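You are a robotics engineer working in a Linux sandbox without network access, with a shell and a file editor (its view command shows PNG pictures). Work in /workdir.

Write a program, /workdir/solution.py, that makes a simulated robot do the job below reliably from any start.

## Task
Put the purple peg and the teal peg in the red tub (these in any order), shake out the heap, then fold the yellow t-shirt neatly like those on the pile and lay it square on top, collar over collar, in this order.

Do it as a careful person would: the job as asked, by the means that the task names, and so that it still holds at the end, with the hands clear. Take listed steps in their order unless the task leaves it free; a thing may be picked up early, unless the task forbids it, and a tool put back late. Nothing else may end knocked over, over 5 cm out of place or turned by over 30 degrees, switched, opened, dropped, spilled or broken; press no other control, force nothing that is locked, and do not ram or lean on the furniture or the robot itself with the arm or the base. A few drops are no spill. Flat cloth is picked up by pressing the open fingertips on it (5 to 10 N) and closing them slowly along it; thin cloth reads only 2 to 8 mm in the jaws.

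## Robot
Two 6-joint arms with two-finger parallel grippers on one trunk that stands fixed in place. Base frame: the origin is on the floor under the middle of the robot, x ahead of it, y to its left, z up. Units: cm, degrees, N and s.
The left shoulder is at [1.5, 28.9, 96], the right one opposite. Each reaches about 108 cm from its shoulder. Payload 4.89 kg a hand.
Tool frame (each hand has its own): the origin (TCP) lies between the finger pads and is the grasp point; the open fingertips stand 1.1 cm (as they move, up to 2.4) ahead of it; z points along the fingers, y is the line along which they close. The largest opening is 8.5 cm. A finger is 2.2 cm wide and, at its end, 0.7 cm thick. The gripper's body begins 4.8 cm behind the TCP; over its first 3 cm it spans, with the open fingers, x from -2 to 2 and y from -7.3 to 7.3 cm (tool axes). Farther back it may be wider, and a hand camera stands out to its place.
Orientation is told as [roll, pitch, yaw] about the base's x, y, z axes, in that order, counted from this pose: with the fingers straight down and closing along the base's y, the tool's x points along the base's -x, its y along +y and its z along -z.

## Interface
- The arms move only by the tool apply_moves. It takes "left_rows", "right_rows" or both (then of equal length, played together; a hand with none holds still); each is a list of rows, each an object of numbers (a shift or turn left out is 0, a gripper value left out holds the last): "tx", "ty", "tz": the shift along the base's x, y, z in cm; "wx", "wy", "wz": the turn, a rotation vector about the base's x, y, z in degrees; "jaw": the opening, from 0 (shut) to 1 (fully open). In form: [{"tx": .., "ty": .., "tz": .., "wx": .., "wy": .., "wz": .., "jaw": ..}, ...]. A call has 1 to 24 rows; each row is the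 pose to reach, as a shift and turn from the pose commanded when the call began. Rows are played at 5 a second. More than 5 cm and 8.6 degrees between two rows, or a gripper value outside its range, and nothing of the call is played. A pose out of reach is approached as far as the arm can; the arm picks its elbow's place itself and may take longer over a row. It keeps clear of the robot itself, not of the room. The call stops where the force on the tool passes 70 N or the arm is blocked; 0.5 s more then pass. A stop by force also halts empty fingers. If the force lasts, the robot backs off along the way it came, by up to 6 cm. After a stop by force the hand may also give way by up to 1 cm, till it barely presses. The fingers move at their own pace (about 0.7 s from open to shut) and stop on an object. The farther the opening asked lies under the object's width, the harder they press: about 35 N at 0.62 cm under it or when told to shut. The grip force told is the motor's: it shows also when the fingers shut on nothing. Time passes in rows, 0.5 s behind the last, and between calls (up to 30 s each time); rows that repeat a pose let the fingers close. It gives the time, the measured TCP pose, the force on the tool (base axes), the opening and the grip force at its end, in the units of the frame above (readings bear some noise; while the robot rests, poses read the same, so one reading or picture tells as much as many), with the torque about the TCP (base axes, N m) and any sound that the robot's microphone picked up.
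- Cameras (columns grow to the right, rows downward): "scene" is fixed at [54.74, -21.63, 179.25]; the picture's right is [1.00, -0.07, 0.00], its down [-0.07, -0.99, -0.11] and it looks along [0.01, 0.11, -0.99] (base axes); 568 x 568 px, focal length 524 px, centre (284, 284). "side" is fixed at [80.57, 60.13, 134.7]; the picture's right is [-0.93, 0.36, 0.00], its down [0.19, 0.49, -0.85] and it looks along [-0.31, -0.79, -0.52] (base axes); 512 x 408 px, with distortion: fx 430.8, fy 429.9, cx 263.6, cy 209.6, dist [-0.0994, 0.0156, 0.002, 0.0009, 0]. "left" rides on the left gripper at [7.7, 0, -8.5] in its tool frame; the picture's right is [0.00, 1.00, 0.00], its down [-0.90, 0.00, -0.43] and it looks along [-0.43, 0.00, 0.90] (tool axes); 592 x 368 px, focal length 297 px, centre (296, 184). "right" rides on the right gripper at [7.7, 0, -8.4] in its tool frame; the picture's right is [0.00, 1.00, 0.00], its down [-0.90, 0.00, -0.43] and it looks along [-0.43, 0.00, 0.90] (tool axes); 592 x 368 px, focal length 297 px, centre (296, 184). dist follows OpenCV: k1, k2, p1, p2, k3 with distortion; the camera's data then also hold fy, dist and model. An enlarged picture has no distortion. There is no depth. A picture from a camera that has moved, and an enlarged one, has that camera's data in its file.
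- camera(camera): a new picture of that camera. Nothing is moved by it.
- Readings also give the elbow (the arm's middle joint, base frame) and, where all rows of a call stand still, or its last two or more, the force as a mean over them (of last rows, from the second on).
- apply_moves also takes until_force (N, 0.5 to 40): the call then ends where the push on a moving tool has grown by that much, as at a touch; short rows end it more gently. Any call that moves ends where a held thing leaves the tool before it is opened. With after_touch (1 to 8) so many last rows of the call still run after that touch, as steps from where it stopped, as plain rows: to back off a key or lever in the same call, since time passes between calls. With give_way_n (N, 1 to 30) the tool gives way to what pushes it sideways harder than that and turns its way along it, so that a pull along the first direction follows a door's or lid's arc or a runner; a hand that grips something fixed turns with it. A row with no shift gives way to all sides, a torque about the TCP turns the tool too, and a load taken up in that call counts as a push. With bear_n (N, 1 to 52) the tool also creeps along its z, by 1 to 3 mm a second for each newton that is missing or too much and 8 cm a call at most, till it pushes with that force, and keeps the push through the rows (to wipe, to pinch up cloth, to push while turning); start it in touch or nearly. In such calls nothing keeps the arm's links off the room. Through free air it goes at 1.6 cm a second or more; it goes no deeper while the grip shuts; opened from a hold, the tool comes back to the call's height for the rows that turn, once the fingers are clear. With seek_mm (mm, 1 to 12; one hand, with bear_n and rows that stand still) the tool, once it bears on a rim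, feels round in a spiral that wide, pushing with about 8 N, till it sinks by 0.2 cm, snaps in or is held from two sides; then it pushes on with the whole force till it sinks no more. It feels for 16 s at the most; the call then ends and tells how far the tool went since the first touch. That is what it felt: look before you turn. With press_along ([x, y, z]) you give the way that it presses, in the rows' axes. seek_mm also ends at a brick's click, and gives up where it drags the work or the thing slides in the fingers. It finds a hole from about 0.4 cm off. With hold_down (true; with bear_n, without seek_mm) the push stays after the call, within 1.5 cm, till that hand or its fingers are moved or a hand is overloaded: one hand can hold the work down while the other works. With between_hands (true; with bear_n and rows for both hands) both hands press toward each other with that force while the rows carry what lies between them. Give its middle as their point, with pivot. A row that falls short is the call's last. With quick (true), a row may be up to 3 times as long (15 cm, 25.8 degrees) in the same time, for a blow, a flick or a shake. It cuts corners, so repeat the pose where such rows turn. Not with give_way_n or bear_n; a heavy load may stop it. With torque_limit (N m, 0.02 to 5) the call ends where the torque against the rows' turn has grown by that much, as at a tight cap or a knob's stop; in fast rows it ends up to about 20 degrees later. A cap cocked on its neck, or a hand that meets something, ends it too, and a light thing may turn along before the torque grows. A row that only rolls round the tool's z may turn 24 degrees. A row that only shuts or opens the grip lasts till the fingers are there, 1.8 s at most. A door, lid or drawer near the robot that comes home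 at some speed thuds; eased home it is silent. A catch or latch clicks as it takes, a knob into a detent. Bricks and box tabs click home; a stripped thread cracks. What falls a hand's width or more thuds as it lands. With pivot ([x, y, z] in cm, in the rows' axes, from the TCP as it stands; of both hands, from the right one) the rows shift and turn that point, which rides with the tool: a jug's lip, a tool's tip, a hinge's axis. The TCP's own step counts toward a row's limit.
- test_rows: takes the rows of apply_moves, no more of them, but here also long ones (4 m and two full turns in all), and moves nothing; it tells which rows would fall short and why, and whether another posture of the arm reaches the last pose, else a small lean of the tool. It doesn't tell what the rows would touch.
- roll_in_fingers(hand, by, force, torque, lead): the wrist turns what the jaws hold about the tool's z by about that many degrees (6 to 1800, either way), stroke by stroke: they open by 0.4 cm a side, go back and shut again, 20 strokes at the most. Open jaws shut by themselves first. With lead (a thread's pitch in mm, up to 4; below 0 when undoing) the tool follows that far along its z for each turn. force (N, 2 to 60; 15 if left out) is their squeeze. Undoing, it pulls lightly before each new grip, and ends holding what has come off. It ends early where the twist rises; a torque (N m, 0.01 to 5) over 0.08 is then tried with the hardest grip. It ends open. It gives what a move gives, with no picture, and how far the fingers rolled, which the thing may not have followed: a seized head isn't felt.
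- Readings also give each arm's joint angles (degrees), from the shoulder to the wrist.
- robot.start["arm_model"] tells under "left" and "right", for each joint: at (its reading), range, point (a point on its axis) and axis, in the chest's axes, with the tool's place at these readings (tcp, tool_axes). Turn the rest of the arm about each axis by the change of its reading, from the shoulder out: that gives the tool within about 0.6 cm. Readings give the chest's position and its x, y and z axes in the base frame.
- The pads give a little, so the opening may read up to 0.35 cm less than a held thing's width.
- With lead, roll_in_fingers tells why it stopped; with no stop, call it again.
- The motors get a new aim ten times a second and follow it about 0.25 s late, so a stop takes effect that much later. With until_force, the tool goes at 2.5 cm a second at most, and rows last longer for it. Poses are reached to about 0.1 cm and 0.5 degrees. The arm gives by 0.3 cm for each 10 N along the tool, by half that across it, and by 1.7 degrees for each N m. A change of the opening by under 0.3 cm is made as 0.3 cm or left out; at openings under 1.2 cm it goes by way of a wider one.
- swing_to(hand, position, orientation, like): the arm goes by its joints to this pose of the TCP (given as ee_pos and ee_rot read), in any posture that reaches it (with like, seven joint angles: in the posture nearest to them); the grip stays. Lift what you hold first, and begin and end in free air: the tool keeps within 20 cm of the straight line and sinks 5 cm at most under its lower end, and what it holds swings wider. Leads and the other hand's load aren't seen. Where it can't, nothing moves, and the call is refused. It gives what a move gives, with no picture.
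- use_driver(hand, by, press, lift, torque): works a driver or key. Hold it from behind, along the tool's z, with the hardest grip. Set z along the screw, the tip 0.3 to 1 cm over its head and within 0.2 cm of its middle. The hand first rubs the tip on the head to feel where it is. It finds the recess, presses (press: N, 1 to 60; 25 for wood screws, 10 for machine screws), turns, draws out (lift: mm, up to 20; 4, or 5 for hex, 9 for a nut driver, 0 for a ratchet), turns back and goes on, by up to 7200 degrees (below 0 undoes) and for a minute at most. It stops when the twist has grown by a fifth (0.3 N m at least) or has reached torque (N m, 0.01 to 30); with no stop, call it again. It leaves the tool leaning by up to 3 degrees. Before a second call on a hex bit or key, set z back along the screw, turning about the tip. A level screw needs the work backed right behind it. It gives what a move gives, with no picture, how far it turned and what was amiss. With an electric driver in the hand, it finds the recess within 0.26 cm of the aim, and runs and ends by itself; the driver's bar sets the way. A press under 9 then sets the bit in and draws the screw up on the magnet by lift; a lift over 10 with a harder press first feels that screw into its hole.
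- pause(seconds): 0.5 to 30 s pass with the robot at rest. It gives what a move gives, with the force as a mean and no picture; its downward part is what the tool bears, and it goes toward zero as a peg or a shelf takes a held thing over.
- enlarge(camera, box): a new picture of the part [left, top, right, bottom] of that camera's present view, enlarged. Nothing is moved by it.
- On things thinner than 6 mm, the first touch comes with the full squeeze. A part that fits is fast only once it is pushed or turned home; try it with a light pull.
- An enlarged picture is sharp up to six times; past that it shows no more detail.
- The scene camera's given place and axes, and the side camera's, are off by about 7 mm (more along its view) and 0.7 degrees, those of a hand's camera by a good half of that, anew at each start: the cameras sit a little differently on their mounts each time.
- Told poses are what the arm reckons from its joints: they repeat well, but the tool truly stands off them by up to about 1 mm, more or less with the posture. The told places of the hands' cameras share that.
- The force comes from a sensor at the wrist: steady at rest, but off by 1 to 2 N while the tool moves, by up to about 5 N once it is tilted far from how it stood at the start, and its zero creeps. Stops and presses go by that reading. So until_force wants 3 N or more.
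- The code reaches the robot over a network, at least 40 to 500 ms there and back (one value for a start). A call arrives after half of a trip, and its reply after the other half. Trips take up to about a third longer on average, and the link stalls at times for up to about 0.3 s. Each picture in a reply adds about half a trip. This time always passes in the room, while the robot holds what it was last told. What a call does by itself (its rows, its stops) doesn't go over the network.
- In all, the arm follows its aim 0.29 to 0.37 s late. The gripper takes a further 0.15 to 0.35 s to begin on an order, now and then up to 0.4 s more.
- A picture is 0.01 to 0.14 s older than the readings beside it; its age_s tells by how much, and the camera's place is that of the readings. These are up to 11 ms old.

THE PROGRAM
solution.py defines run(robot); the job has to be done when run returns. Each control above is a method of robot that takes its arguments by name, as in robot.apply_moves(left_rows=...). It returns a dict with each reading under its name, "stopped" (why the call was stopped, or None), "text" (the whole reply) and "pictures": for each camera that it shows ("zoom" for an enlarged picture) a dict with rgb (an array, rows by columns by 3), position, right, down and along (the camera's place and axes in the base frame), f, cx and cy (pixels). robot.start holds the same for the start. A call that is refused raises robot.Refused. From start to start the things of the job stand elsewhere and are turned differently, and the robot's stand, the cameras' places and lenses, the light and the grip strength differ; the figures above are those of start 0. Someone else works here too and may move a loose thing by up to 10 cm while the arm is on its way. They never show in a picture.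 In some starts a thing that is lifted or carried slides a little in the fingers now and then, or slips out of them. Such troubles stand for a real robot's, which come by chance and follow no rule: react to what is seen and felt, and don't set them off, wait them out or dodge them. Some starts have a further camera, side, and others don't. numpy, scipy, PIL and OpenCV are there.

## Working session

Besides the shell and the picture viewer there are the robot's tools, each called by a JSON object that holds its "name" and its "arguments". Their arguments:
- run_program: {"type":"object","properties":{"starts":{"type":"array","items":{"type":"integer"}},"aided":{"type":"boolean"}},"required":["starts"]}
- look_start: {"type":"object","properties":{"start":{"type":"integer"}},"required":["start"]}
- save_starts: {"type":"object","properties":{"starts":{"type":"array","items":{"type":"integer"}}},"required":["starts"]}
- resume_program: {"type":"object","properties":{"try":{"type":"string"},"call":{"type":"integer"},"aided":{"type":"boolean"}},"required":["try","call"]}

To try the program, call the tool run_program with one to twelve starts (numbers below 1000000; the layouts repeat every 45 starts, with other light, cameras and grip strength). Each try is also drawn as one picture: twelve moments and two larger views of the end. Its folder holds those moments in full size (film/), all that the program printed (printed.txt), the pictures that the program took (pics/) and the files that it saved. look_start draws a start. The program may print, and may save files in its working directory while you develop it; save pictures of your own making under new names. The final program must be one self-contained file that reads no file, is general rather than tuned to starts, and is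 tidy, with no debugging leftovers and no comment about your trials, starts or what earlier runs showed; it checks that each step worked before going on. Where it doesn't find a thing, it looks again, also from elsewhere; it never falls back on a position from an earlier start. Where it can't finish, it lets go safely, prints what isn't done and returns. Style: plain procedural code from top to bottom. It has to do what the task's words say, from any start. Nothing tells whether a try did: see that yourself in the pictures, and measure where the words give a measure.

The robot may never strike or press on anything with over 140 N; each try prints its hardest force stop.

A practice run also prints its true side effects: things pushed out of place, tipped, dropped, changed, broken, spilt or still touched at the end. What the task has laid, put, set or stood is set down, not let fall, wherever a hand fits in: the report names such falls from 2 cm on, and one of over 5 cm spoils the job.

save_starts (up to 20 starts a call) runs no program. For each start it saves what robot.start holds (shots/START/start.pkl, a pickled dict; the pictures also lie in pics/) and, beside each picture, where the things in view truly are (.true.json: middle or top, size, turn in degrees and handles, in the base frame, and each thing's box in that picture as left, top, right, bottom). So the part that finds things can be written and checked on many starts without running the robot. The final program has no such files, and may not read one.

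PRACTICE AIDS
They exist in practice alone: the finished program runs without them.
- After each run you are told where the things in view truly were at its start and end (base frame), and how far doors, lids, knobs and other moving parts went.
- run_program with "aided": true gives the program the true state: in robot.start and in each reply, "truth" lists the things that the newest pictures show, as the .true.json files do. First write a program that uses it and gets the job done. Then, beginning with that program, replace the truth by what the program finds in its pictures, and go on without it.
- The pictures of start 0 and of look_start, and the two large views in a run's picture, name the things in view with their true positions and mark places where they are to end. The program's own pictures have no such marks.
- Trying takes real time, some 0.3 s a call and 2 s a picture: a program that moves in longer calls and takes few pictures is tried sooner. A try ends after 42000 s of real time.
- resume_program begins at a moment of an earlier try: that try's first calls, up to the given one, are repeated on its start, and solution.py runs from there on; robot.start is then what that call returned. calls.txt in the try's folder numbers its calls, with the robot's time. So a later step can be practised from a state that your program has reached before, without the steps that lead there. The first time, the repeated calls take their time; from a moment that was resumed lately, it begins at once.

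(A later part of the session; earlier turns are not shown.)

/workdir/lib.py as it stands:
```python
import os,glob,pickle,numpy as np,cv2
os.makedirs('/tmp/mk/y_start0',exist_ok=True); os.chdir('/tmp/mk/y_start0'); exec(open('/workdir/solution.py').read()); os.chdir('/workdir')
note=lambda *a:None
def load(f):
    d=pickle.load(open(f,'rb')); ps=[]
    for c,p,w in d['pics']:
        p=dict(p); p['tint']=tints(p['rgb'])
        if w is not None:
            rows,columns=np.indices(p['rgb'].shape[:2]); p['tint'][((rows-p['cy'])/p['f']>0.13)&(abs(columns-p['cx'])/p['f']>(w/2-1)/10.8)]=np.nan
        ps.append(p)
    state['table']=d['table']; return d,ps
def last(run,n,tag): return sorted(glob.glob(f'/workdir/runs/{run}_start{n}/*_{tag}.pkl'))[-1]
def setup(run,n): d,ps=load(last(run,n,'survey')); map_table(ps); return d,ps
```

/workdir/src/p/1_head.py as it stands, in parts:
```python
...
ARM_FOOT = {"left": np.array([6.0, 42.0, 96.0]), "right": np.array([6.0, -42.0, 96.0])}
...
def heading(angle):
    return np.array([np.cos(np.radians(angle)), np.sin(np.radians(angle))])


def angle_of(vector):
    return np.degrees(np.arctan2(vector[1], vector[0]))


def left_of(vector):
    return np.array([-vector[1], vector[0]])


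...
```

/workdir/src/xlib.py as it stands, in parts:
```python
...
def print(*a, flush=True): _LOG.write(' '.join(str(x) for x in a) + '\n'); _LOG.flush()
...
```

```bash
cd /workdir; sed -n 1,260p src/p/5_cloth.py
```

```text
# ---------------------------------------------------------------- pinching cloth

def pinch(places, across, opening, turn, follows, height, steps):
    """Presses each hand's open fingertips on the cloth at its place and shuts them along a direction, in so
    many steps. Each hand shifts by its follow as it shuts, and it can turn on by turn afterwards."""
    square = wrap(angle_of(across) - 90, 180)
    yaws = [yaw + twist for yaw in (square, square - 180, square + 180) if abs(yaw) < 140 and abs(yaw + turn) < 150
            for twist in (0, -10, 10, -20, 20, -30, 30, -40, 40)]
    if len(places) == 1:
        travel({hand: parked(hand) for hand in HANDS if hand not in places})
    poses = choose({hand: pitched(place, yaws or [square], opening) for hand, place in places.items()})
    down, rows = {}, {}
    for hand in poses:
        down[hand], shut = shifted(poses[hand], up=height), shifted(poses[hand], follows[hand], height, 0.0)
        down[hand][:3] += finger_shortening(opening) * tool_axes(down[hand][None])[0, :, 2]
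        rows[hand] = np.vstack([np.linspace(down[hand], shifted(shut, opening=1.4), steps + 1)[1:], shut])
    travel({hand: shifted(down[hand], up=2.4) for hand in down})
    if play(rows_through([down], 0.9)) or any(state["reply"][hand + "_contact_force"][2] > 28 for hand in down):
        state["elbow room"] -= 1.0
        raise Missed("the fingers came down on something")
    if play(rows) or not hold_cloth(down):
        raise Missed("the fingers caught no cloth")
    hand_shots("pinch", down)  #dev


def pinch_edge(grips, across, turn=0.0, opening=EDGE_OPENING, height=0.0):
    """Pinches the shirt's edge at each hand's grip. The outer finger sweeps the edge toward the inner one."""
    inward = {hand: across * np.sign((state["shirt"] - grips[hand]) @ across) for hand in grips}
    pinch({hand: grips[hand] + (opening / 2 - EDGE_CLEARANCE) * inward[hand] for hand in grips}, across, opening, turn,
          {hand: EDGE_FOLLOW * opening / 2 * inward[hand] for hand in grips}, height, 4)


def release(aways, opening=3.5):
    """Opens the jaws and draws each hand off the cloth in its direction."""
    move({hand: shifted(state[hand], opening=opening) for hand in aways})
    move(*with_leans([{hand: shifted(state[hand], share * aways[hand], up) for hand in aways}
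                      for share, up in ((1, 0.3), (1.3, 5))]), pace=2.5)


def let_go():
    """Lowers whatever the hands hold to the table, opens them and lifts them clear."""
    holding = [hand for hand in HANDS if holds(hand)]
    if any(state[hand][2] > state["table"] + 9 for hand in holding):
        for hand in HANDS:
            if hand not in holding:
                play(rows_through([{hand: shifted(state[hand], up=3)}, {hand: parked(hand)}]))
        room = np.minimum(state["room"], 16) - 0.15 * np.linalg.norm(MAP - [70, -5], axis=-1)
        state["shirt"] = MAP.reshape(-1, 2)[room.argmax()]
        across = state["shirt"] - np.mean([state[hand][:2] for hand in holding], 0)
        over = {hand: shifted(state[hand], across) for hand in holding}
        low = {hand: pose(over[hand][:2], 2.0, over[hand][3], opening=over[hand][6]) for hand in holding}
        play(rows_through(with_leans([over, low]), 3.0))
    shut = [hand for hand in HANDS if state[hand][6] < 1.4]
    if shut:
        play(rows_through([{hand: shifted(state[hand], opening=4.0) for hand in shut}]))
    play(rows_through([raised({hand: state[hand] for hand in HANDS})]))


def persist(step, *arguments):
    """Runs a step that begins with a look at the shirt, and runs it again after a missed pinch."""
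    for _ in range(2):
        try:
            return step(*arguments)
        except Missed as missed:
            note("MISSED", missed)  #dev
            let_go()
    return step(*arguments)


def see_shirt(height, share=0.5):
    return find_shirt(look(state["shirt"]), height, share)


# ---------------------------------------------------------------- shaking out

def find_site(footprint, reached, angles, wish):
    """The place and direction on the table at which a footprint has room and the hands reach their
    points. All are given as (ahead, to the left); reached lists (hand, point, radius)."""
    origins = MAP[::4, ::4].reshape(-1, 2)
    origins = origins[np.linalg.norm(origins - wish, axis=1) < 30]
    best = (np.inf, None, None)
    for angle in angles:
        frame = axes_of(heading(angle))
        room = map_value(state["room"], origins[:, None] + footprint @ frame).min(1)
        cost = np.maximum(2.0 - room, 0) ** 2 + 0.04 * np.linalg.norm(origins - wish, axis=1) + abs(angle - angles[0]) / 10
        for hand, point, radius in reached:
            places = origins + point @ frame
            cost += np.maximum(np.linalg.norm(places - ARM_FOOT[hand][:2], axis=1) - radius, 0) ** 2 / 30
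            cost += np.maximum(ELBOW_ROOM - map_value(state["elbow room"], places), 0) ** 2 / 8
        if cost.min() < best[0]:
            best = (cost.min(), origins[cost.argmin()], frame[0])
    note("site", best[0], best[1], angle_of(best[2]))  #dev
    return best[1:]


def covering(profile):
    """Points all over a symmetric shape, given as (ahead, half width) pairs."""
    stations, halves = np.transpose(profile)
    return np.array([(ahead, share * np.interp(ahead, stations, halves))
                     for ahead in np.union1d(stations, np.arange(stations[0], stations[-1], 3))
                     for share in np.linspace(-1, 1, 11)])


def pair(middle, axis, span, height, yaws, lean=0.0):
    """Poses for two hands that hold an edge square to the axis."""
    return {hand: pose(middle + SIDE[hand] * span / 2 * left_of(axis), height, yaws[hand], lean * axis) for hand in HANDS}


def hand_span():
    return np.linalg.norm(state["left"][:2] - state["right"][:2])


def hand_turn(places, axis):
    """By how much the line between the hands must turn to lie square to the axis."""
    return wrap(angle_of(left_of(axis)) - angle_of(places["left"][:2] - places["right"][:2]))


def draw_taut(goal):
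    """Moves the hands toward a goal until the cloth between them pulls."""
    check_grip(HANDS)
    play(rows_through([goal], 0.5), until_force=3)
    check_grip(HANDS)


def hang_and_shake(middle, axis, drop, loose, widest):
    """Lifts the pinched shirt clear of the table, draws it taut between the hands and shakes it.
    Returns the hands' yaws."""
    start, span = (state["left"][:2] + state["right"][:2]) / 2, hand_span()
    turn = hand_turn(state, axis)
    loose = max(loose, span - 1)
    widest = max(widest, loose + 3)
    wishes = []
    for share, rise in ((0, 0.25), (0.15, 0.55), (0.4, 0.8), (0.7, 1)):
        wishes.append(pair(start + share * (middle - start), heading(angle_of(axis) - (1 - share) * turn),
                           span + share * (loose - span), rise * (drop + 3),
                           {hand: state[hand][3] + share * turn for hand in HANDS}))
    yaws = {hand: state[hand][3] + turn for hand in HANDS}
    *goals, highest = with_leans(wishes + [pair(middle, axis, widest, drop + 14, yaws)])
    taut = {hand: shifted(highest[hand], up=-11) for hand in HANDS}
    move(*goals, {hand: shifted(taut[hand], -SIDE[hand] * (widest - loose) / 2 * left_of(axis)) for hand in HANDS})
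    draw_taut(taut)
    high, = with_leans([{hand: shifted(state[hand], up=11) for hand in HANDS}])
    if play({hand: np.repeat([high[hand], state[hand]] * 2, (2, 2, 2, 4), 0) for hand in HANDS}, quick=True):
        raise Mishap("the shake was cut short")
    check_grip(HANDS)
    fixed_shots("hang")  #dev
    return yaws


def shake_by_ends():
    """Takes the heap by its two ends, shakes it and lays it down sideways. Returns the direction of the free edge."""
    shirt = see_shirt(0.5, 0.85)[0]
    snap("heap", shirt)  #dev
    points = cells(shirt)
    angle = max(range(-135, 45, 3), key=lambda each: np.ptp(points @ heading(each)))
    places = {}
    for hand in HANDS:
        end = farthest(points, -SIDE[hand] * heading(angle))
        places[hand] = points[np.linalg.norm(points - end, axis=1) < 5].mean(0)
    start = SLEEVE_DROP - 3
    origin, axis = find_site(covering([(3, 10), (10, 15), (start - 8, 16.5), (start - 0.5, 16.5)]),
                             [("right", (start, -21), 98), ("right", (0, -20), 96), ("left", (0, 20), 78)],
                             [90, 86, 82, 94], points.mean(0) - [2, 19])
    note("ends", places)  #dev
    pinch(places, left_of(heading(angle)), HEAP_OPENING, hand_turn(places, axis), dict.fromkeys(HANDS, (0, 0)), 0.2, 0)
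    yaws = hang_and_shake(origin + start * axis, axis, SLEEVE_DROP, 35, 44)
    move(*with_leans([pair(origin + ahead * axis, axis, hand_span() - slack, height, yaws)
                      for ahead, height, slack in ((start - 5, SLEEVE_DROP - 8, 0.5), (10, 10.5, 1), (0, 2.0, 2))]), pace=3.5)
    release(dict.fromkeys(HANDS, -0.5 * axis), 5.0)
    state["shirt"] = origin + 12 * axis
    return axis


def shake_by_hem(outward):
    """Takes the shirt by the corners of the hem that lies outward, shakes it and swings it out face down,
    with the hem toward the robot. Returns the direction of the collar."""
    shirt, views = see_shirt(0.5)
    snap("lay1", shirt)  #dev
    note("print", *[print_area(shirt, views, (colour,)) for colour in ("red", "teal", "blue", "white")])  #dev
    face_up = print_area(shirt, views, ("teal", "white")) > 1.5 * print_area(shirt, views, ("red",)) + 3
    corners = [farthest(cells(shirt), heading(angle_of(outward) + turn)) for turn in (38, -38)]
    along = unit(corners[0] - corners[1])
    grips = dict(zip(HANDS if face_up else HANDS[::-1], (corners[0] - 1.5 * along, corners[1] + 1.5 * along)))
    hem, axis = find_site(covering([(-2.5, 8), (-0.5, 16), (2, 17), (6, 16), (19, 15.5), (24, 19), (30, 23), (36, 23), (41, 10)]),
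                          [(hand, (ahead, aside * SIDE[hand]), 97) for hand in HANDS
                           for ahead, aside in ((SWING_REACH, 14), (32, 20), (3, 15.5))],
                          [0, -4, 4, -8, 8, -12, 12, -16, 16], state["shirt"] - [20, -7])
    note("hem", corners, face_up)  #dev
    pinch_edge(grips, left_of(along), hand_turn(grips, axis))
    yaws = hang_and_shake(hem + (SWING_REACH - 26) * axis, axis, HEM_DROP, 24, 32)

    far, landed = with_leans([pair(hem + SWING_REACH * axis, axis, hand_span(), HEM_DROP + 5.5, yaws, 15),
                              pair(hem + EDGE_BITE * axis, axis, hand_span() - 1, 1.3, yaws, 20)])
    move({hand: shifted(far[hand], -26 * axis, -3) for hand in HANDS})
    rows = {}
    for hand in HANDS:
        throw = [shifted(far[hand], back * axis, up) for back, up in ((-18, -2), (-8, -1), (0, 0), (-1, -7), (-4, -14))]
        rows[hand] = np.vstack([throw, np.linspace(throw[-1], landed[hand], 10)[1:]])
    note("swing", far, landed, [arm_balls(hand, rows[hand])[1].max() for hand in HANDS])  #dev
    if play(rows, quick=True):
        raise Mishap("the swing was cut short")
    check_grip(HANDS)
    release(dict.fromkeys(HANDS, -1.5 * axis))
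    state["shirt"] = hem + 20 * axis
    return axis


def see_spread_shirt(axis):
    """The cells and the frame of the shirt, which has to lie flat and face down."""
    shirt, views = see_shirt(0.5)
    frame = measure_shirt(shirt, axis)
    note("frame", frame); snap("lay2", shirt)  #dev
    if print_area(shirt, views, ("red", "teal", "white")) > 15:
        raise Mishap("the shirt lies face up")
    if frame["width"] < 0.66 * frame["length"] or frame["length"] < 1.15 * frame["width"]:
        raise Mishap("the shirt does not lie flat")
    return shirt, frame


# ---------------------------------------------------------------- folding

def fold_over(grips, line, outward, rests):
    """Pinches an edge at each hand's grip and carries it in an arch across a line, to rest at a height."""
    pinch_edge(grips, outward)
    carry_over(grips, line, outward, rests)


def carry_over(grips, line, outward, rests):
    wishes = []
    for angle in (35, 70, 105, 145, 180):
        wish, share = {}, angle / 180
        for hand, grip in grips.items():
            radius = max((grip - line) @ outward - EDGE_BITE, 1.0)
            beyond = (state[hand][:2] - line) @ outward
            slack = np.interp(radius, (4, 10), (-0.5, 0.6))
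            aside = radius * heading(angle)[0] + (beyond - radius) * max(1 - 2 * share, 0) + slack * share
            wish[hand] = pose(within_reach(hand, state[hand][:2] + (aside - beyond) * outward),
                              FOLD_ARCH * radius * heading(angle)[1] + rests[hand] * min(1.6 * share + 0.3, 1),
                              state[hand][3], FOLD_LEAN * share * outward)
        wishes.append(wish)
    move(*with_leans(wishes), pace=3.0)
    check_grip(grips)
    hand_shots("fold", grips)  #dev
    release(dict.fromkeys(grips, -3.0 * outward), 3.0)


def side_grips(shirt, frame, far_hand, outward):
    """Where to take a side of the shirt: its sleeve by the far hand, and by the other hand near the hem,
    where there is room."""
    points = cells(shirt)
    ahead = (points - frame["origin"]) @ frame["axis"]
    edge = np.array([farthest(points[abs(ahead - station) < 0.6], outward) for station in np.arange(2.4, 6)])
    low = edge[np.minimum(map_value(state["elbow room"], edge), ELBOW_ROOM).argmax()]
    sleeve = farthest(points[ahead > frame["length"] / 2], unit(outward + 0.3 * frame["axis"])) - 0.5 * frame["axis"]
    return {hand: sleeve if hand == far_hand else low for hand in HANDS}


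def fold_side(shirt, frame, far_hand, line, outward, layers):
    """Folds what lies beyond a line in across it. Returns the shirt's cells afterwards."""
    for attempts_left in range(4, -1, -1):
```

```bash
cd /workdir; sed -n 260,500p src/p/5_cloth.py
```

```text
    for attempts_left in range(4, -1, -1):
        grips = side_grips(shirt, frame, far_hand, outward)
        grips = {hand: grip for hand, grip in grips.items() if (grip - line) @ outward > 2.2}
        note("side", far_hand, grips, line, outward)  #dev
        if not grips:
            return shirt
        if not attempts_left:
            raise Mishap("a side of the shirt would not fold in")
        try:
            fold_over(grips, line, outward, {hand: 1.3 + 0.5 * layers if hand == far_hand else 1.6 for hand in grips})
        except Missed as missed:
            note("MISSED", missed)  #dev
            let_go()
        shirt = see_shirt(0.7)[0]
        snap("side", shirt)  #dev


def fold_sides(axis):
    """Folds both sides in, to the width of the pile."""
    shirt, frame = see_spread_shirt(axis)
    width = state["pile"]["width"] + WIDTH_MARGIN
    axis, left = frame["axis"], left_of(frame["axis"])
    shirt = fold_side(shirt, frame, "left", frame["origin"] + width / 2 * left, left, 1)
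    edge, left = edge_line(cells(shirt), left, frame["origin"] + 3 * axis, frame["origin"] + (frame["length"] - 5) * axis)
    note("first edge", (edge - frame["origin"]) @ left_of(axis), angle_of(left), width)  #dev
    return fold_side(shirt, frame, "right", edge - width * left, -left, 2)


def end_grip(shirt, frame, side, end=-1):
    """The point of a folded shirt's lower (-1) or upper (1) edge just inside its left (1) or right (-1) corner."""
    aside = side * (frame["width"] / 2 - 2.3)
    reach = outline(cells(shirt) - frame["origin"], end * frame["axis"], [end * aside])[0]
    return frame["origin"] + np.array([end * reach, aside]) @ axes_of(frame["axis"])


def fold_hem_up(shirt, axis):
    """Folds the hem up toward the collar, to the length of the pile. If the collar lies too far off, the
    shirt is first drawn nearer."""
    for _ in range(3):
        strip = measure_shirt(shirt, axis)
        note("strip", strip)  #dev
        axis = strip["axis"]
        grips = {hand: end_grip(shirt, strip, SIDE[hand]) for hand in HANDS}
        half = strip["length"] - state["pile"]["length"] - LENGTH_MARGIN
        if FLIP == "C":
            state["shirt"] = strip["middle"]
            fold_over({hand: end_grip(shirt, strip, SIDE[hand], 1) for hand in HANDS}, strip["origin"] + half * axis, axis,
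                      dict.fromkeys(HANDS, 2.4))
            state["shirt"] = strip["origin"] + 10 * axis
            return -axis
        try:
            pinch_edge(grips, axis)
        except Missed as missed:
            note("MISSED", missed)  #dev
            let_go()
            shirt = see_shirt(0.7)[0]
            continue
        nearer = max(np.linalg.norm(grips[hand] + (2 * half - EDGE_BITE) * axis - ARM_FOOT[hand][:2])
                     for hand in HANDS) - (92 if FLIP == "H" else 99)
        note("nearer", nearer)  #dev
        if nearer > 2.5:
            move(*with_leans([{hand: shifted(state[hand], -back * axis, 6) for hand in HANDS} for back in (0, nearer - 2.2)]),
                 pace=2.5)
            grips = {hand: grips[hand] - nearer * axis for hand in HANDS}
        line = (grips["left"] + grips["right"]) / 2 + half * axis
        carry_over(grips, line, -axis, dict.fromkeys(HANDS, 2.8))
        state["shirt"] = line + 11 * axis
        return axis
    raise Mishap("the hem would not fold up")


# ---------------------------------------------------------------- stacking

def see_folded(axis):
    """The cells and the frame of the folded shirt on the table."""
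    shirt = with_print(*find_shirt(look(state["shirt"], 50), 1.2))
    folded = measure_shirt(shirt, axis)
    note("bundle", folded); snap("bundle", shirt)  #dev
    return shirt, folded


def turn_over(axis):
    """Lifts the folded shirt by the corners of its last fold and lays it down front up, turned so that one
    of these corners points toward the pile. Returns the new direction of the collar."""
    shirt, folded = see_folded(axis)
    axis, length = folded["axis"], folded["length"]
    edge, facing = find_site(covering([(-2, 10), (length + FLIP_DRAG, 10)]),
                             [("left", (3, -6.5), 91), ("right", (3, 6.5), 88), ("right", (length - 4, 6.5), 88)],
                             [125, 130, 135, 140, 145], state["pile"]["middle"] + [-18, 34])
    turn = wrap(angle_of(-facing) - angle_of(axis))
    pinch_edge({hand: end_grip(shirt, folded, SIDE[hand]) for hand in HANDS}, axis, turn, FOLD_OPENING, 0.15)
    start, span = (state["left"][:2] + state["right"][:2]) / 2, hand_span() + 0.3
    yaws = {hand: state[hand][3] for hand in HANDS}
    wishes = [pair(start + ahead * axis, axis, span, height, yaws) for ahead, height in ((1, 7), (4, 17), (4, length + 4))]
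    yaws = {hand: yaws[hand] + turn for hand in HANDS}
    wishes += [pair(edge + ahead * facing, -facing, span, height, yaws, -FLIP_LEAN)
               for ahead, height in ((length + FLIP_DRAG + 1, length + 4), (length / 2 + FLIP_DRAG + 1, length / 2 + 2.5),
                                     (FLIP_DRAG + 4, 4), (3, 1.6))]
    goals = with_leans(wishes)
    note("flip", turn, goals[3], goals[-1])  #dev
    move(*goals[:4], pace=3.0)
    check_grip(HANDS)
    fixed_shots("flip")  #dev
    move(*goals[4:], pace=2.2)
    check_grip(HANDS)
    release(dict.fromkeys(HANDS, -2.5 * facing), 3.5)
    state["shirt"] = edge + length / 2 * facing
    return facing


def turn_by_collar(axis):
    """Lifts the folded shirt by its shoulders and the hem that lies on them, and lays it down front up.
    Returns the new direction of the collar."""
    shirt, folded = see_folded(axis)
    axis, length = folded["axis"], folded["length"]
    edge, facing = find_site(covering([(-2, 10), (length + 3, 10)]),
                             [("left", (length, -7), 88), ("right", (length, 7), 88), ("right", (2, -7), 90)],
                             FACINGS, state["pile"]["middle"] + [-16, 32])
    turn = wrap(angle_of(-facing) - angle_of(axis))
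    pinch_edge({hand: end_grip(shirt, folded, SIDE[hand], 1) for hand in HANDS}, axis, turn, SHOULDER_OPENING, 0.15)
    start, span = (state["left"][:2] + state["right"][:2]) / 2, hand_span()
    yaws = {hand: state[hand][3] for hand in HANDS}
    wishes = [pair(start - back * axis, axis, span, height, yaws) for back, height in ((0.5, 6), (4, 13), (10, length))]
    yaws = {hand: yaws[hand] + turn for hand in HANDS}
    wishes += [pair(edge + ahead * facing, -facing, span, height, yaws, lean)
               for ahead, height, lean in ((-1, length, 0), (8, 15, 8), (length - 6, 8, 15), (length - 3, 2.4, 20))]
    goals = with_leans(wishes)
    note("flip", turn, goals[3], goals[-1])  #dev
    move(*goals[:4], pace=3.0)
    check_grip(HANDS)
    fixed_shots("flip")  #dev
    move(*goals[4:], pace=2.5)
    check_grip(HANDS)
    release(dict.fromkeys(HANDS, 3.0 * facing), 3.5)
    state["shirt"] = edge + length / 2 * facing
    return facing


def drag_path(start, first, goal, last, trail):
    """A way for a pinched corner from start to goal along which the cloth, trailing behind it by a length,
    swings from the first heading to the last. Returns its places and the cloth's heading at each."""
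    ends = start - trail * first, goal - trail * last
    pulls = np.linalg.norm(goal - start) * np.linspace(0.1, 0.8, 12)
    share = np.linspace(0, 1, 49)[:, None]
    paths = []
    for out in pulls:
        for into in pulls:
            second, third = ends[0] + out * first, ends[1] - into * last
            near = (1 - share) ** 2 * ends[0] + 2 * share * (1 - share) * second + share ** 2 * third
            far = (1 - share) ** 2 * second + 2 * share * (1 - share) * third + share ** 2 * ends[1]
            paths.append(within_reach("right", near + share * (far - near) + trail * unit(far - near)))
    paths = np.array(paths)
    headings = np.tile(first, paths.shape[:2] + (1,))
    for step in range(1, len(share)):
        headings[:, step] = unit(paths[:, step] - paths[:, step - 1] + trail * headings[:, step - 1])
    slant = np.degrees(np.arccos(np.clip((unit(np.diff(paths, axis=1)) * headings[:, 1:]).sum(-1), -1, 1)))
    miss = np.degrees(np.linalg.norm(headings[:, -1] - last, axis=1))
    reach = np.linalg.norm(paths - ARM_FOOT["right"][:2], axis=-1).max(1)
    best = (miss ** 2 / 4 + (slant.max(1) / 15) ** 2 + slant[:, -8:].mean(1) / 10 + np.maximum(reach - 100, 0) / 5).argmin()
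    note("path miss", miss[best], "slant", slant[best].max(), slant[best, -1], "reach", reach[best])  #dev
    return paths[best, 2::2], np.degrees(np.unwrap(np.arctan2(headings[best, :, 1], headings[best, :, 0])))[2::2]


def draw_onto_pile(axis):
    """Pinches the right corner of the last fold and draws the shirt by it, flat, up onto the pile."""
    shirt, folded = see_folded(axis)
    axis, pile = folded["axis"], state["pile"]
    across = heading(angle_of(axis) + CORNER_TWIST)
    grip = farthest(cells(shirt), -across) if CORNER_TWIST else end_grip(shirt, folded, -1)
    if CORNER_TWIST > 60:
        grip = farthest(cells(shirt)[abs((cells(shirt) - folded["origin"]) @ axis - SIDE_STATION) < 0.6], -left_of(axis))
    pinch_edge({"right": grip}, across, wrap(angle_of(pile["axis"]) - angle_of(axis)), FOLD_OPENING, 0.15)
    held = state["right"]
    corner = axes_of(axis) @ (held[:2] + 0.5 * across - folded["middle"])
    goal = pile["middle"] + (corner - [0.6, 0]) @ axes_of(pile["axis"])
    first, last = [unit(corner) @ axes_of(each) for each in (axis, pile["axis"])]
    trail = (corner @ corner + DRAG_SPREAD ** 2) / np.linalg.norm(corner)
    note("drag", corner, goal, trail)  #dev
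    wishes = [{"right": shifted(held, up=1.5)}]
    for place, angle in zip(*drag_path(held[:2], first, goal, last, trail)):
        outside = (abs(axes_of(pile["axis"]) @ (place - pile["middle"])) - [pile["length"] / 2, pile["width"] / 2]).max()
        height = min(np.interp(outside, (6, 9 + DRAG_LIFT), (pile["height"] + DRAG_LIFT, 5)),
                     pile["height"] + 1.2 + 1.6 * np.linalg.norm(goal - place))
        wishes.append({"right": pose(place, height, held[3] + wrap(angle - angle_of(first)), -15 * heading(angle))})
    goals = with_leans(wishes)
    note("goals", goals[12], goals[18], goals[-1])  #dev
    cuts = [int(np.argmax([np.linalg.norm(each["right"][:2] - goal) < far for each in goals])) for far in (24, 10)]
    for part in (goals[:cuts[0]], goals[cuts[0]:cuts[1]], goals[cuts[1]:]):
        move(*part, pace=3.0)
        check_grip(["right"])
        travel({"left": np.array([66, 12, 120, -50, 22, -25, 8.5])})  #dev
        hand_shots("drag", ["left"])  #dev
    release({"right": 2.0 * last}, 4.0)


def see_stacked():
    pile = state["pile"]
    shirt = with_print(*find_shirt(pile_pictures(), pile["height"] + 1.2))
    laid = measure_shirt(shirt, pile["axis"])
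    note("laid", laid, "off", axes_of(pile["axis"]) @ (laid["middle"] - pile["middle"])); snap("laid", shirt)  #dev
    return laid


def stack_shirt(axis):
    if FLIP != "C":
        axis = persist(turn_over if FLIP == "F" else turn_by_collar, axis)
    locate_pile()
    persist(draw_onto_pile, axis)
    laid = see_stacked()
    pat_test(laid)  #dev


def run(robot):
    state.clear()
    state.update(robot=robot, reply=robot.start, obstacles=[])
    variant()  #dev
    state.update({hand: measured_pose(hand, 0) for hand in HANDS})
    left_to_do = ["put the pegs in the tub", "shake out the heap", "fold the t-shirt", "lay it on the pile"]
    try:
        pictures = survey()
        snap("survey")  #dev
        put_pegs_in_tub(pictures)
        left_to_do.pop(0)
        study_pile(pictures)
        find_shirt(pictures, 2.0)
        map_table(pictures + look(state["shirt"] - [8, 0]))
        outward = persist(shake_by_ends)
        axis = persist(shake_by_hem, outward)
        left_to_do.pop(0)
        axis = fold_hem_up(fold_sides(axis), axis)
        left_to_do.pop(0)
        stack_shirt(axis)
        left_to_do.pop(0)
    except (Mishap, GiveUp, robot.Refused) as trouble:
        note("TROUBLE", trouble); fixed_shots("trouble")  #dev
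        let_go()
        print("Not done: %s (%s)." % (", ".join(left_to_do), trouble))
```

```bash
cd /workdir; cat score.py; cat view.py; ls runs | tail -30; python3 score.py 012,013 2>&1 | tail -30
```

```text
"""score.py run [starts]: the laid shirt in the frame of the true pile"""
import sys,re
exec(open('/workdir/lib.py').read())
from ortho import sheet
def frame_view(p,c,ax,z,s=11,hw=16,hl=17):
    v,u=np.indices((2*hl*s,2*hw*s)); W=c+((hl-v/s)[...,None]*ax+(hw-u/s)[...,None]*left_of(ax))
    r=np.dstack([W,np.full(u.shape,z)])-p['position']; d=r@p['along']
    return cv2.remap(p['rgb'],(p['cx']+p['f']*(r@p['right'])/d).astype('f4'),(p['cy']+p['f']*(r@p['down'])/d).astype('f4'),cv2.INTER_CUBIC)
ims=[]
for run in sys.argv[1].split(','):
  for dname in sorted(glob.glob(f'/workdir/runs/{run}_start*'),key=lambda s:int(s.split('start')[-1])):
    n=dname.split('start')[-1]
    if len(sys.argv)>2 and n not in sys.argv[2].split(','): continue
    fs=sorted(glob.glob(dname+'/*_laid.pkl'))
    if not fs: print(n,'-'); continue
    setup(run,n)
    for f in (fs[:1] if run=='012' else fs):
        d,ps=load(f); pile=d['pile']; b=(d['truth'] or {}).get('folded blue t-shirt')
        first=pickle.load(open(sorted(glob.glob(dname+'/*_pile.pkl'))[-1],'rb'))['truth']; b=(first or {}).get('folded blue t-shirt')
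        c,ax=(np.array(b['centre'][:2]),heading(b['yaw']+90)) if b else (pile['middle'],pile['axis'])
        m=with_print(*find_shirt(ps,pile['height']+0.8,0.7)); P=(cells(m)-c)@axes_of(ax).T
        lo,hi=P.min(0)-.12,P.max(0)+.12; plo,phi=np.percentile(P,2,0),np.percentile(P,98,0); r=rectangle(P)
        t=(d['truth'] or {}).get('yellow t-shirt'); nk=axes_of(ax)@(np.array(t['neck'][:2])-c) if t else np.zeros(2)
        e=[-lo[0]-11.45,hi[0]-11.45,hi[1]-9.45,-lo[1]-9.45]
        txt='%.1fx%.1f f%+.1f c%+.1f l%+.1f r%+.1f fill%.2f'%(hi[1]-lo[1],hi[0]-lo[0],*e,len(P)*CELL**2/np.prod(hi-lo))
        print(run,n.ljust(4),txt,'own %.1fx%.1f a%+.0f fill %.2f'%(r['width'],r['length'],wrap(angle_of(r['axis']),90),len(P)*CELL**2/(r['width']+.25)/(r['length']+.25)),'out %.1f'%max((plo-lo).max(),(hi-phi).max()),'neck',nk.round(1),t and (round(t['neck'][2]-78.2,1),round(t['top_z']-78.2,1)),'seen pile off',(axes_of(ax)@(pile['middle']-c)).round(1),round(wrap(angle_of(pile['axis'])-angle_of(ax)),1))
        s=9; im=frame_view(ps[-1] if 'last' in sys.argv else ps[0],c,ax,d['table']+pile['height']+1.0,s).copy(); px=lambda q:(int((16-q[1])*s),int((17-q[0])*s))
        cv2.rectangle(im,px((11.45,9.45)),px((-11.45,-9.45)),(0,0,0),1)
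        if t:
            for q in t['own_corners']+[t['neck']]: cv2.circle(im,px(axes_of(ax)@(np.array(q[:2])-c)),2,(255,0,255),1)
        cv2.putText(im,run+'/'+n,(3,12),0,.42,(200,0,200)); cv2.putText(im,txt,(1,im.shape[0]-4),0,.37,(0,0,0)); ims.append(im)
sheet(ims,6 if len(ims)>12 else 4)
"""view.py cols px/cm half tag[,tag] run start[,start] [cam index]: top views of the snapshots"""
import pickle,sys,glob,cv2,numpy as np
from ortho import ortho,sheet
def top(f,s,half,k=-1,c=None,z=None):
    d=pickle.load(open(f,'rb')); t=(d['truth'] or {}).get('yellow t-shirt'); tag=f.split('_')[-1][:-4]
    m=None if d['mask'] is None else np.unpackbits(d['mask']).reshape(480,600)
    if tag in('laid','pile'): c=d['pile']['middle']; z=79.5 if tag=='laid' else 78
    if c is None: c=np.argwhere(m).mean(0)/4+[20,-85] if m is not None else t['centre'][:2]
    c=np.round(c); x0,y1=c[0]-half,c[1]+half
    im=ortho(d['pics'][k][1],x0,c[0]+half,c[1]-half,y1,s,z or 74.6).copy(); px=lambda q:(int((q[0]-x0)*s),int((y1-q[1])*s))
    for x in range(int(np.ceil(x0/10)*10),int(c[0]+half),10):
        cv2.putText(im,str(x),(int((x-x0)*s)-8,10),0,.33,(0,0,255))
        for y in range(int(np.floor(y1/10)*10),int(c[1]-half),-10):
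            cv2.circle(im,px((x,y)),1,(0,0,255),-1); cv2.putText(im,str(y),(0,int((y1-y)*s)+4),0,.33,(0,0,255))
    if t:
        for q in list(t['own_corners'])+[t['neck']]: cv2.circle(im,px(q),2,(255,0,255),1)
    cv2.putText(im,f.split('start')[-1][:-4],(3,im.shape[0]-5),0,.42,(200,0,200))
    return im
def files(tags,run,starts): return [f for n in starts.split(',') for f in sorted(glob.glob(f'/workdir/runs/{run}_start{n}/*.pkl')) if f.split('_')[-1][:-4] in tags.split(',')]
if __name__=='__main__':
    cols,s,half,tags,run,starts=sys.argv[1:7]; k=int(sys.argv[7]) if len(sys.argv)>7 else -1
    if half=='raw':
        ims=[]
        for f in files(tags,run,starts):
            ps=pickle.load(open(f,'rb'))['pics']
            for c,p,_ in (ps if len(sys.argv)<8 else [ps[k]]):
                im=cv2.resize(p['rgb'],None,fx=float(s),fy=float(s),interpolation=cv2.INTER_AREA); cv2.putText(im,f.split('start')[-1][:-4]+' '+c,(3,12),0,.42,(255,0,255)); ims.append(im)
        sheet(ims,int(cols))
    else: sheet([top(f,float(s),float(half),k) for f in files(tags,run,starts)],int(cols))
011_start54
011_start55
011_start56
011_start59
011_start61
011_start62
012_start100
012_start101
012_start104
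012_start107
012_start90
012_start91
012_start92
012_start93
012_start94
012_start96
012_start97
012_start99
013_start135
013_start136
013_start137
013_start138
013_start139
013_start141
013_start142
013_start144
013_start145
013_start146
013_start149
013_start152
90 -
012 91   22.5x21.8 f-0.5 c-0.6 l+0.2 r+3.5 fill0.75 own 20.0x21.8 a-12 fill 0.83 out 2.0 neck [10.6 -6.4] (-1.2, 3.9) seen pile off [-0.9  0.1] 1.3
012 92   21.6x22.3 f-0.7 c+0.1 l+2.5 r+0.2 fill0.83 own 21.3x22.2 a+1 fill 0.83 out 1.7 neck [11.8 -2.5] (-0.2, 3.9) seen pile off [-1.   0.3] 0.6
012 93   20.8x20.7 f-1.3 c-0.9 l+0.9 r+1.0 fill0.74 own 20.0x20.4 a-3 fill 0.76 out 1.2 neck [11.3 -2.1] (-0.4, 3.7) seen pile off [-0.8  0.5] 0.8
94 -
012 96   19.1x22.6 f+1.3 c-1.7 l-0.1 r+0.2 fill0.77 own 17.9x21.2 a-9 fill 0.85 out 1.8 neck [12.3 -4.2] (-4.0, 1.2) seen pile off [-0.7  0.2] 1.0
97 -
99 -
012 100  21.7x22.3 f+0.6 c-1.2 l+5.5 r-2.7 fill0.72 own 20.2x22.6 a+8 fill 0.74 out 2.4 neck [9.9 5.1] (0.1, 2.9) seen pile off [-0.6  0.2] 1.3
012 101  19.3x17.7 f-1.4 c-3.7 l+1.5 r-1.1 fill0.58 own 17.3x18.8 a+3 fill 0.59 out 1.3 neck [10.5  1.5] (-2.0, 2.5) seen pile off [-0.6 -0.4] -0.2
012 104  21.8x21.2 f-2.6 c+1.0 l+1.9 r+1.0 fill0.81 own 20.9x21.0 a-5 fill 0.83 out 1.7 neck [11.7 -0.1] (-0.4, 3.5) seen pile off [-0.2  0.1] 1.0
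012 107  22.6x22.2 f-0.6 c-0.1 l+0.9 r+2.8 fill0.73 own 21.3x22.1 a-5 fill 0.76 out 1.4 neck [11.1 -4. ] (-0.8, 3.5) seen pile off [-0.6 -0.2] 0.5
013 135  21.9x20.2 f-1.6 c-1.0 l+0.6 r+2.4 fill0.77 own 20.0x21.5 a-3 fill 0.78 out 1.7 neck [ 6.4 -3.9] (1.6, 4.2) seen pile off [-0.7 -0.2] 0.6
013 136  20.5x21.1 f-1.4 c-0.5 l+1.7 r-0.1 fill0.78 own 20.2x20.8 a-1 fill 0.79 out 1.6 neck [ 7.8 -3.3] (1.9, 4.2) seen pile off [-0.9 -0. ] 0.9
013 137  18.8x24.4 f-0.1 c+1.6 l-1.4 r+1.3 fill0.52 own 20.0x21.1 a-16 fill 0.55 out 2.1 neck [12.4 -4. ] (-2.8, 4.1) seen pile off [-0.3 -0.5] 0.5
013 138  15.0x27.1 f-3.0 c+7.2 l-5.0 r+1.1 fill0.56 own 13.1x27.0 a+10 fill 0.63 out 2.0 neck [0.3 2.8] (2.1, 6.7) seen pile off [-0.1 -0.1] 0.7
013 139  22.4x21.1 f-1.7 c-0.1 l+2.2 r+1.3 fill0.70 own 19.6x20.7 a+9 fill 0.80 out 2.5 neck [9.8 1.5] (1.4, 5.2) seen pile off [-0.6 -0.2] 0.5
013 141  21.8x21.3 f-1.8 c+0.2 l+2.0 r+0.9 fill0.60 own 21.1x21.2 a+3 fill 0.61 out 1.9 neck [12.  -1.5] (-1.5, 4.5) seen pile off [-0.1 -0.4] 0.9
013 142  25.7x18.9 f-3.2 c-0.8 l+5.7 r+1.1 fill0.65 own 18.6x25.5 a+1 fill 0.65 out 2.2 neck [ 6.5 -4.3] (1.2, 4.1) seen pile off [-0.4 -0.1] 1.4
013 144  23.6x22.8 f+1.4 c-1.5 l+5.1 r-0.4 fill0.80 own 22.3x23.4 a-1 fill 0.80 out 2.3 neck [ 9.5 -0. ] (0.1, 3.5) seen pile off [-0.8  0.1] 0.7
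013 145  25.2x19.9 f-0.8 c-2.2 l+5.6 r+0.7 fill0.66 own 19.6x24.4 a+4 fill 0.68 out 1.7 neck [ 5.1 -7.9] (0.1, 5.1) seen pile off [-0.5  0. ] 0.6
013 146  21.3x21.1 f-1.4 c-0.4 l+1.5 r+0.9 fill0.77 own 20.4x20.8 a+7 fill 0.80 out 1.4 neck [ 6.5 -1.5] (1.4, 5.6) seen pile off [-0.8  0.1] 0.4
149 -
013 152  21.0x25.7 f+0.7 c+2.1 l+0.9 r+1.2 fill0.73 own 20.2x25.1 a-22 fill 0.76 out 1.8 neck [ 9.5 -5.1] (0.1, 5.1) seen pile off [-0.5  0.1] 0.3
```

View /workdir/pics/m.png

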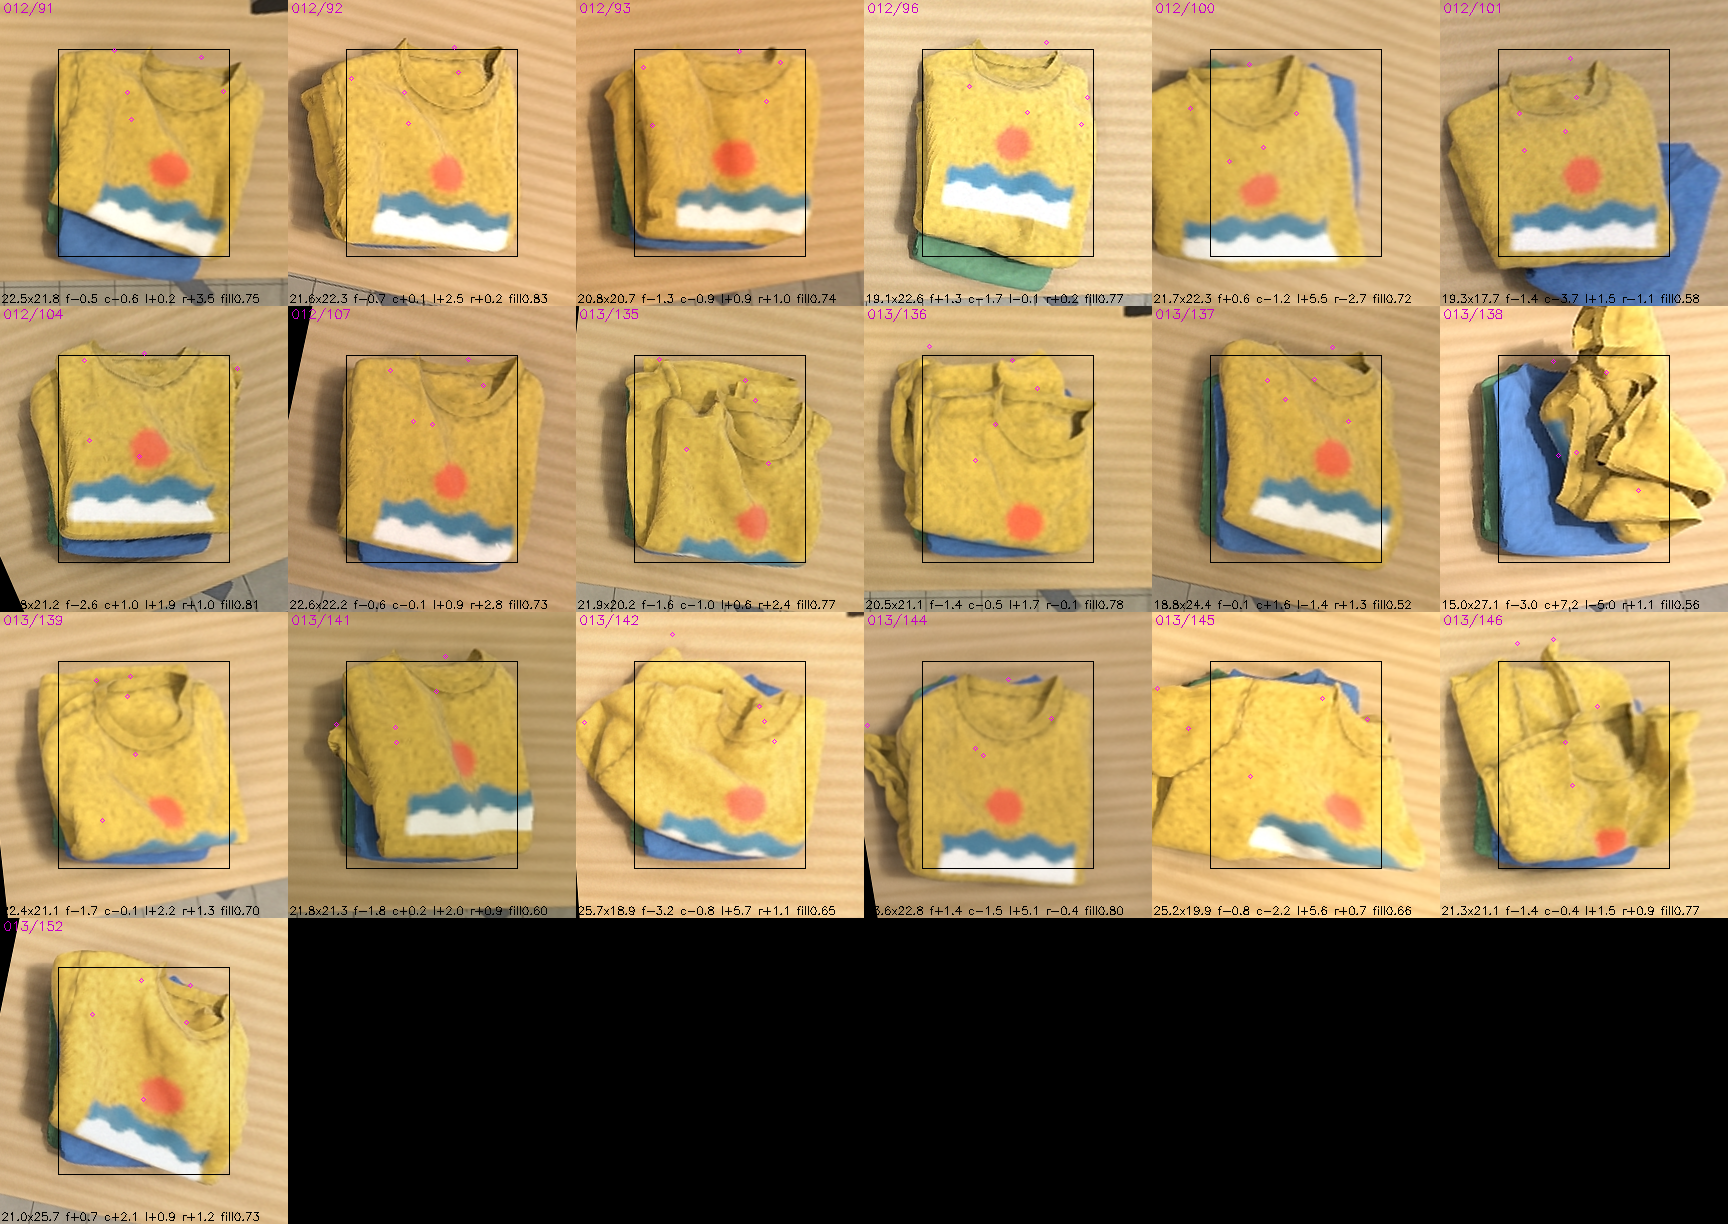

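```bash
cd /workdir; cat lib.py | head -40; cat > /tmp/reach.py <<'E'
exec(open('/workdir/lib.py').read())
import json
seen={}
for f in sorted(glob.glob('/workdir/shots/*/pics/*scene.true.json'),key=lambda s:int(s.split('/')[3])):
    n=int(f.split('/')[3]); T=json.load(open(f))
    T=T if isinstance(T,list) else T.get('things',T)
    d={t['name']:t for t in T}
    b=d.get('folded blue t-shirt')
    if not b or n%45 in seen: continue
    seen[n%45]=1
    c=np.array(b['centre'][:2]); ax=heading(b['yaw']+90)
    L=c-8.5*ax+6.5*left_of(ax); R=c-8.5*ax-6.5*left_of(ax); LC=c+9*ax+6.5*left_of(ax)
    k=[x for x in d if 'basket' in x]
    print(n,c.round(1),round(angle_of(ax)),'left->Lfold %.1f left->Lcollar %.1f right->Rfold %.1f'%(np.linalg.norm(L-ARM_FOOT['left'][:2]),np.linalg.norm(LC-ARM_FOOT['left'][:2]),np.linalg.norm(R-ARM_FOOT['right'][:2])), 'shirt',np.round(d['yellow t-shirt']['centre'][:2]), [ (np.round(d[x]['centre'][:2]),round(d[x]['yaw'])) for x in k], 'tub', np.round(d['red tub']['centre'][:2]) if 'red tub' in d else '')
E
python3 /tmp/reach.py
```

```text
import os,glob,pickle,numpy as np,cv2
os.makedirs('/tmp/mk/y_start0',exist_ok=True); os.chdir('/tmp/mk/y_start0'); exec(open('/workdir/solution.py').read()); os.chdir('/workdir')
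note=lambda *a:None
def load(f):
    d=pickle.load(open(f,'rb')); ps=[]
    for c,p,w in d['pics']:
        p=dict(p); p['tint']=tints(p['rgb'])
        if w is not None:
            rows,columns=np.indices(p['rgb'].shape[:2]); p['tint'][((rows-p['cy'])/p['f']>0.13)&(abs(columns-p['cx'])/p['f']>(w/2-1)/10.8)]=np.nan
        ps.append(p)
    state['table']=d['table']; return d,ps
def last(run,n,tag): return sorted(glob.glob(f'/workdir/runs/{run}_start{n}/*_{tag}.pkl'))[-1]
def setup(run,n): d,ps=load(last(run,n,'survey')); map_table(ps); return d,ps
17 [ 97.6 -45.6] 57 left->Lfold 122.3 left->Lcollar 118.9 right->Rfold 93.5 shirt [75. -6.] [(array([68., 27.]), -123)] tub [40.  1.]
19 [ 96.4 -47.1] 43 left->Lfold 120.4 left->Lcollar 121.2 right->Rfold 90.0 shirt [75. -6.] [] tub [43. -4.]
```

```bash
cd /workdir; cat > /tmp/reach.py <<'E'
exec(open('/workdir/lib.py').read())
seen={}
for f in sorted(glob.glob('/workdir/runs/01[0-3]_start*/*_survey.pkl')):
    dn=os.path.dirname(f); n=int(dn.split('start')[-1])%45
    d={}
    for g in sorted(glob.glob(dn+'/*.pkl'))[::-1]:
        if g.split('_')[-1][:-4] in('survey','pile'): d.update(pickle.load(open(g,'rb'))['truth'] or {})
    b=d.get('folded blue t-shirt')
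    if not b or n in seen: continue
    c=np.array(b['centre'][:2]); ax=heading(b['yaw']+90)
    L=c-8.5*ax+6.5*left_of(ax); R=c-8.5*ax-6.5*left_of(ax); LC=c+9*ax+6.5*left_of(ax)
    k=[x for x in d if 'basket' in x]
    seen[n]=(n,c.round(1),round(angle_of(ax)),'left->Lfold %.1f left->Lcollar %.1f right->Rfold %.1f'%(np.linalg.norm(L-ARM_FOOT['left'][:2]),np.linalg.norm(LC-ARM_FOOT['left'][:2]),np.linalg.norm(R-ARM_FOOT['right'][:2])), 'shirt',np.round(d['yellow t-shirt']['centre'][:2]), [ (np.round(d[x]['centre'][:2]),round(d[x]['yaw'])) for x in k], 'tub', np.round(d['red tub']['centre'][:2]) if 'red tub' in d else '')
for n in sorted(seen): print(*seen[n])
E
python3 /tmp/reach.py; python3 - <<'E'
import cv2
im=cv2.imread('/workdir/start0/pics/000_scene.png'); print(im.shape)
E
```

```text
(568, 568, 3)Traceback (most recent call last):
  File "/tmp/reach.py", line 13, in <module>
    seen[n]=(n,c.round(1),round(angle_of(ax)),'left->Lfold %.1f left->Lcollar %.1f right->Rfold %.1f'%(np.linalg.norm(L-ARM_FOOT['left'][:2]),np.linalg.norm(LC-ARM_FOOT['left'][:2]),np.linalg.norm(R-ARM_FOOT['right'][:2])), 'shirt',np.round(d['yellow t-shirt']['centre'][:2]), [ (np.round(d[x]['centre'][:2]),round(d[x]['yaw'])) for x in k], 'tub', np.round(d['red tub']['centre'][:2]) if 'red tub' in d else '')
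                                                                                                                                                                                                                                                                                                                                                                      ~~~~~~~~~~~~^^^^^^^^^^
KeyError: 'centre'
```

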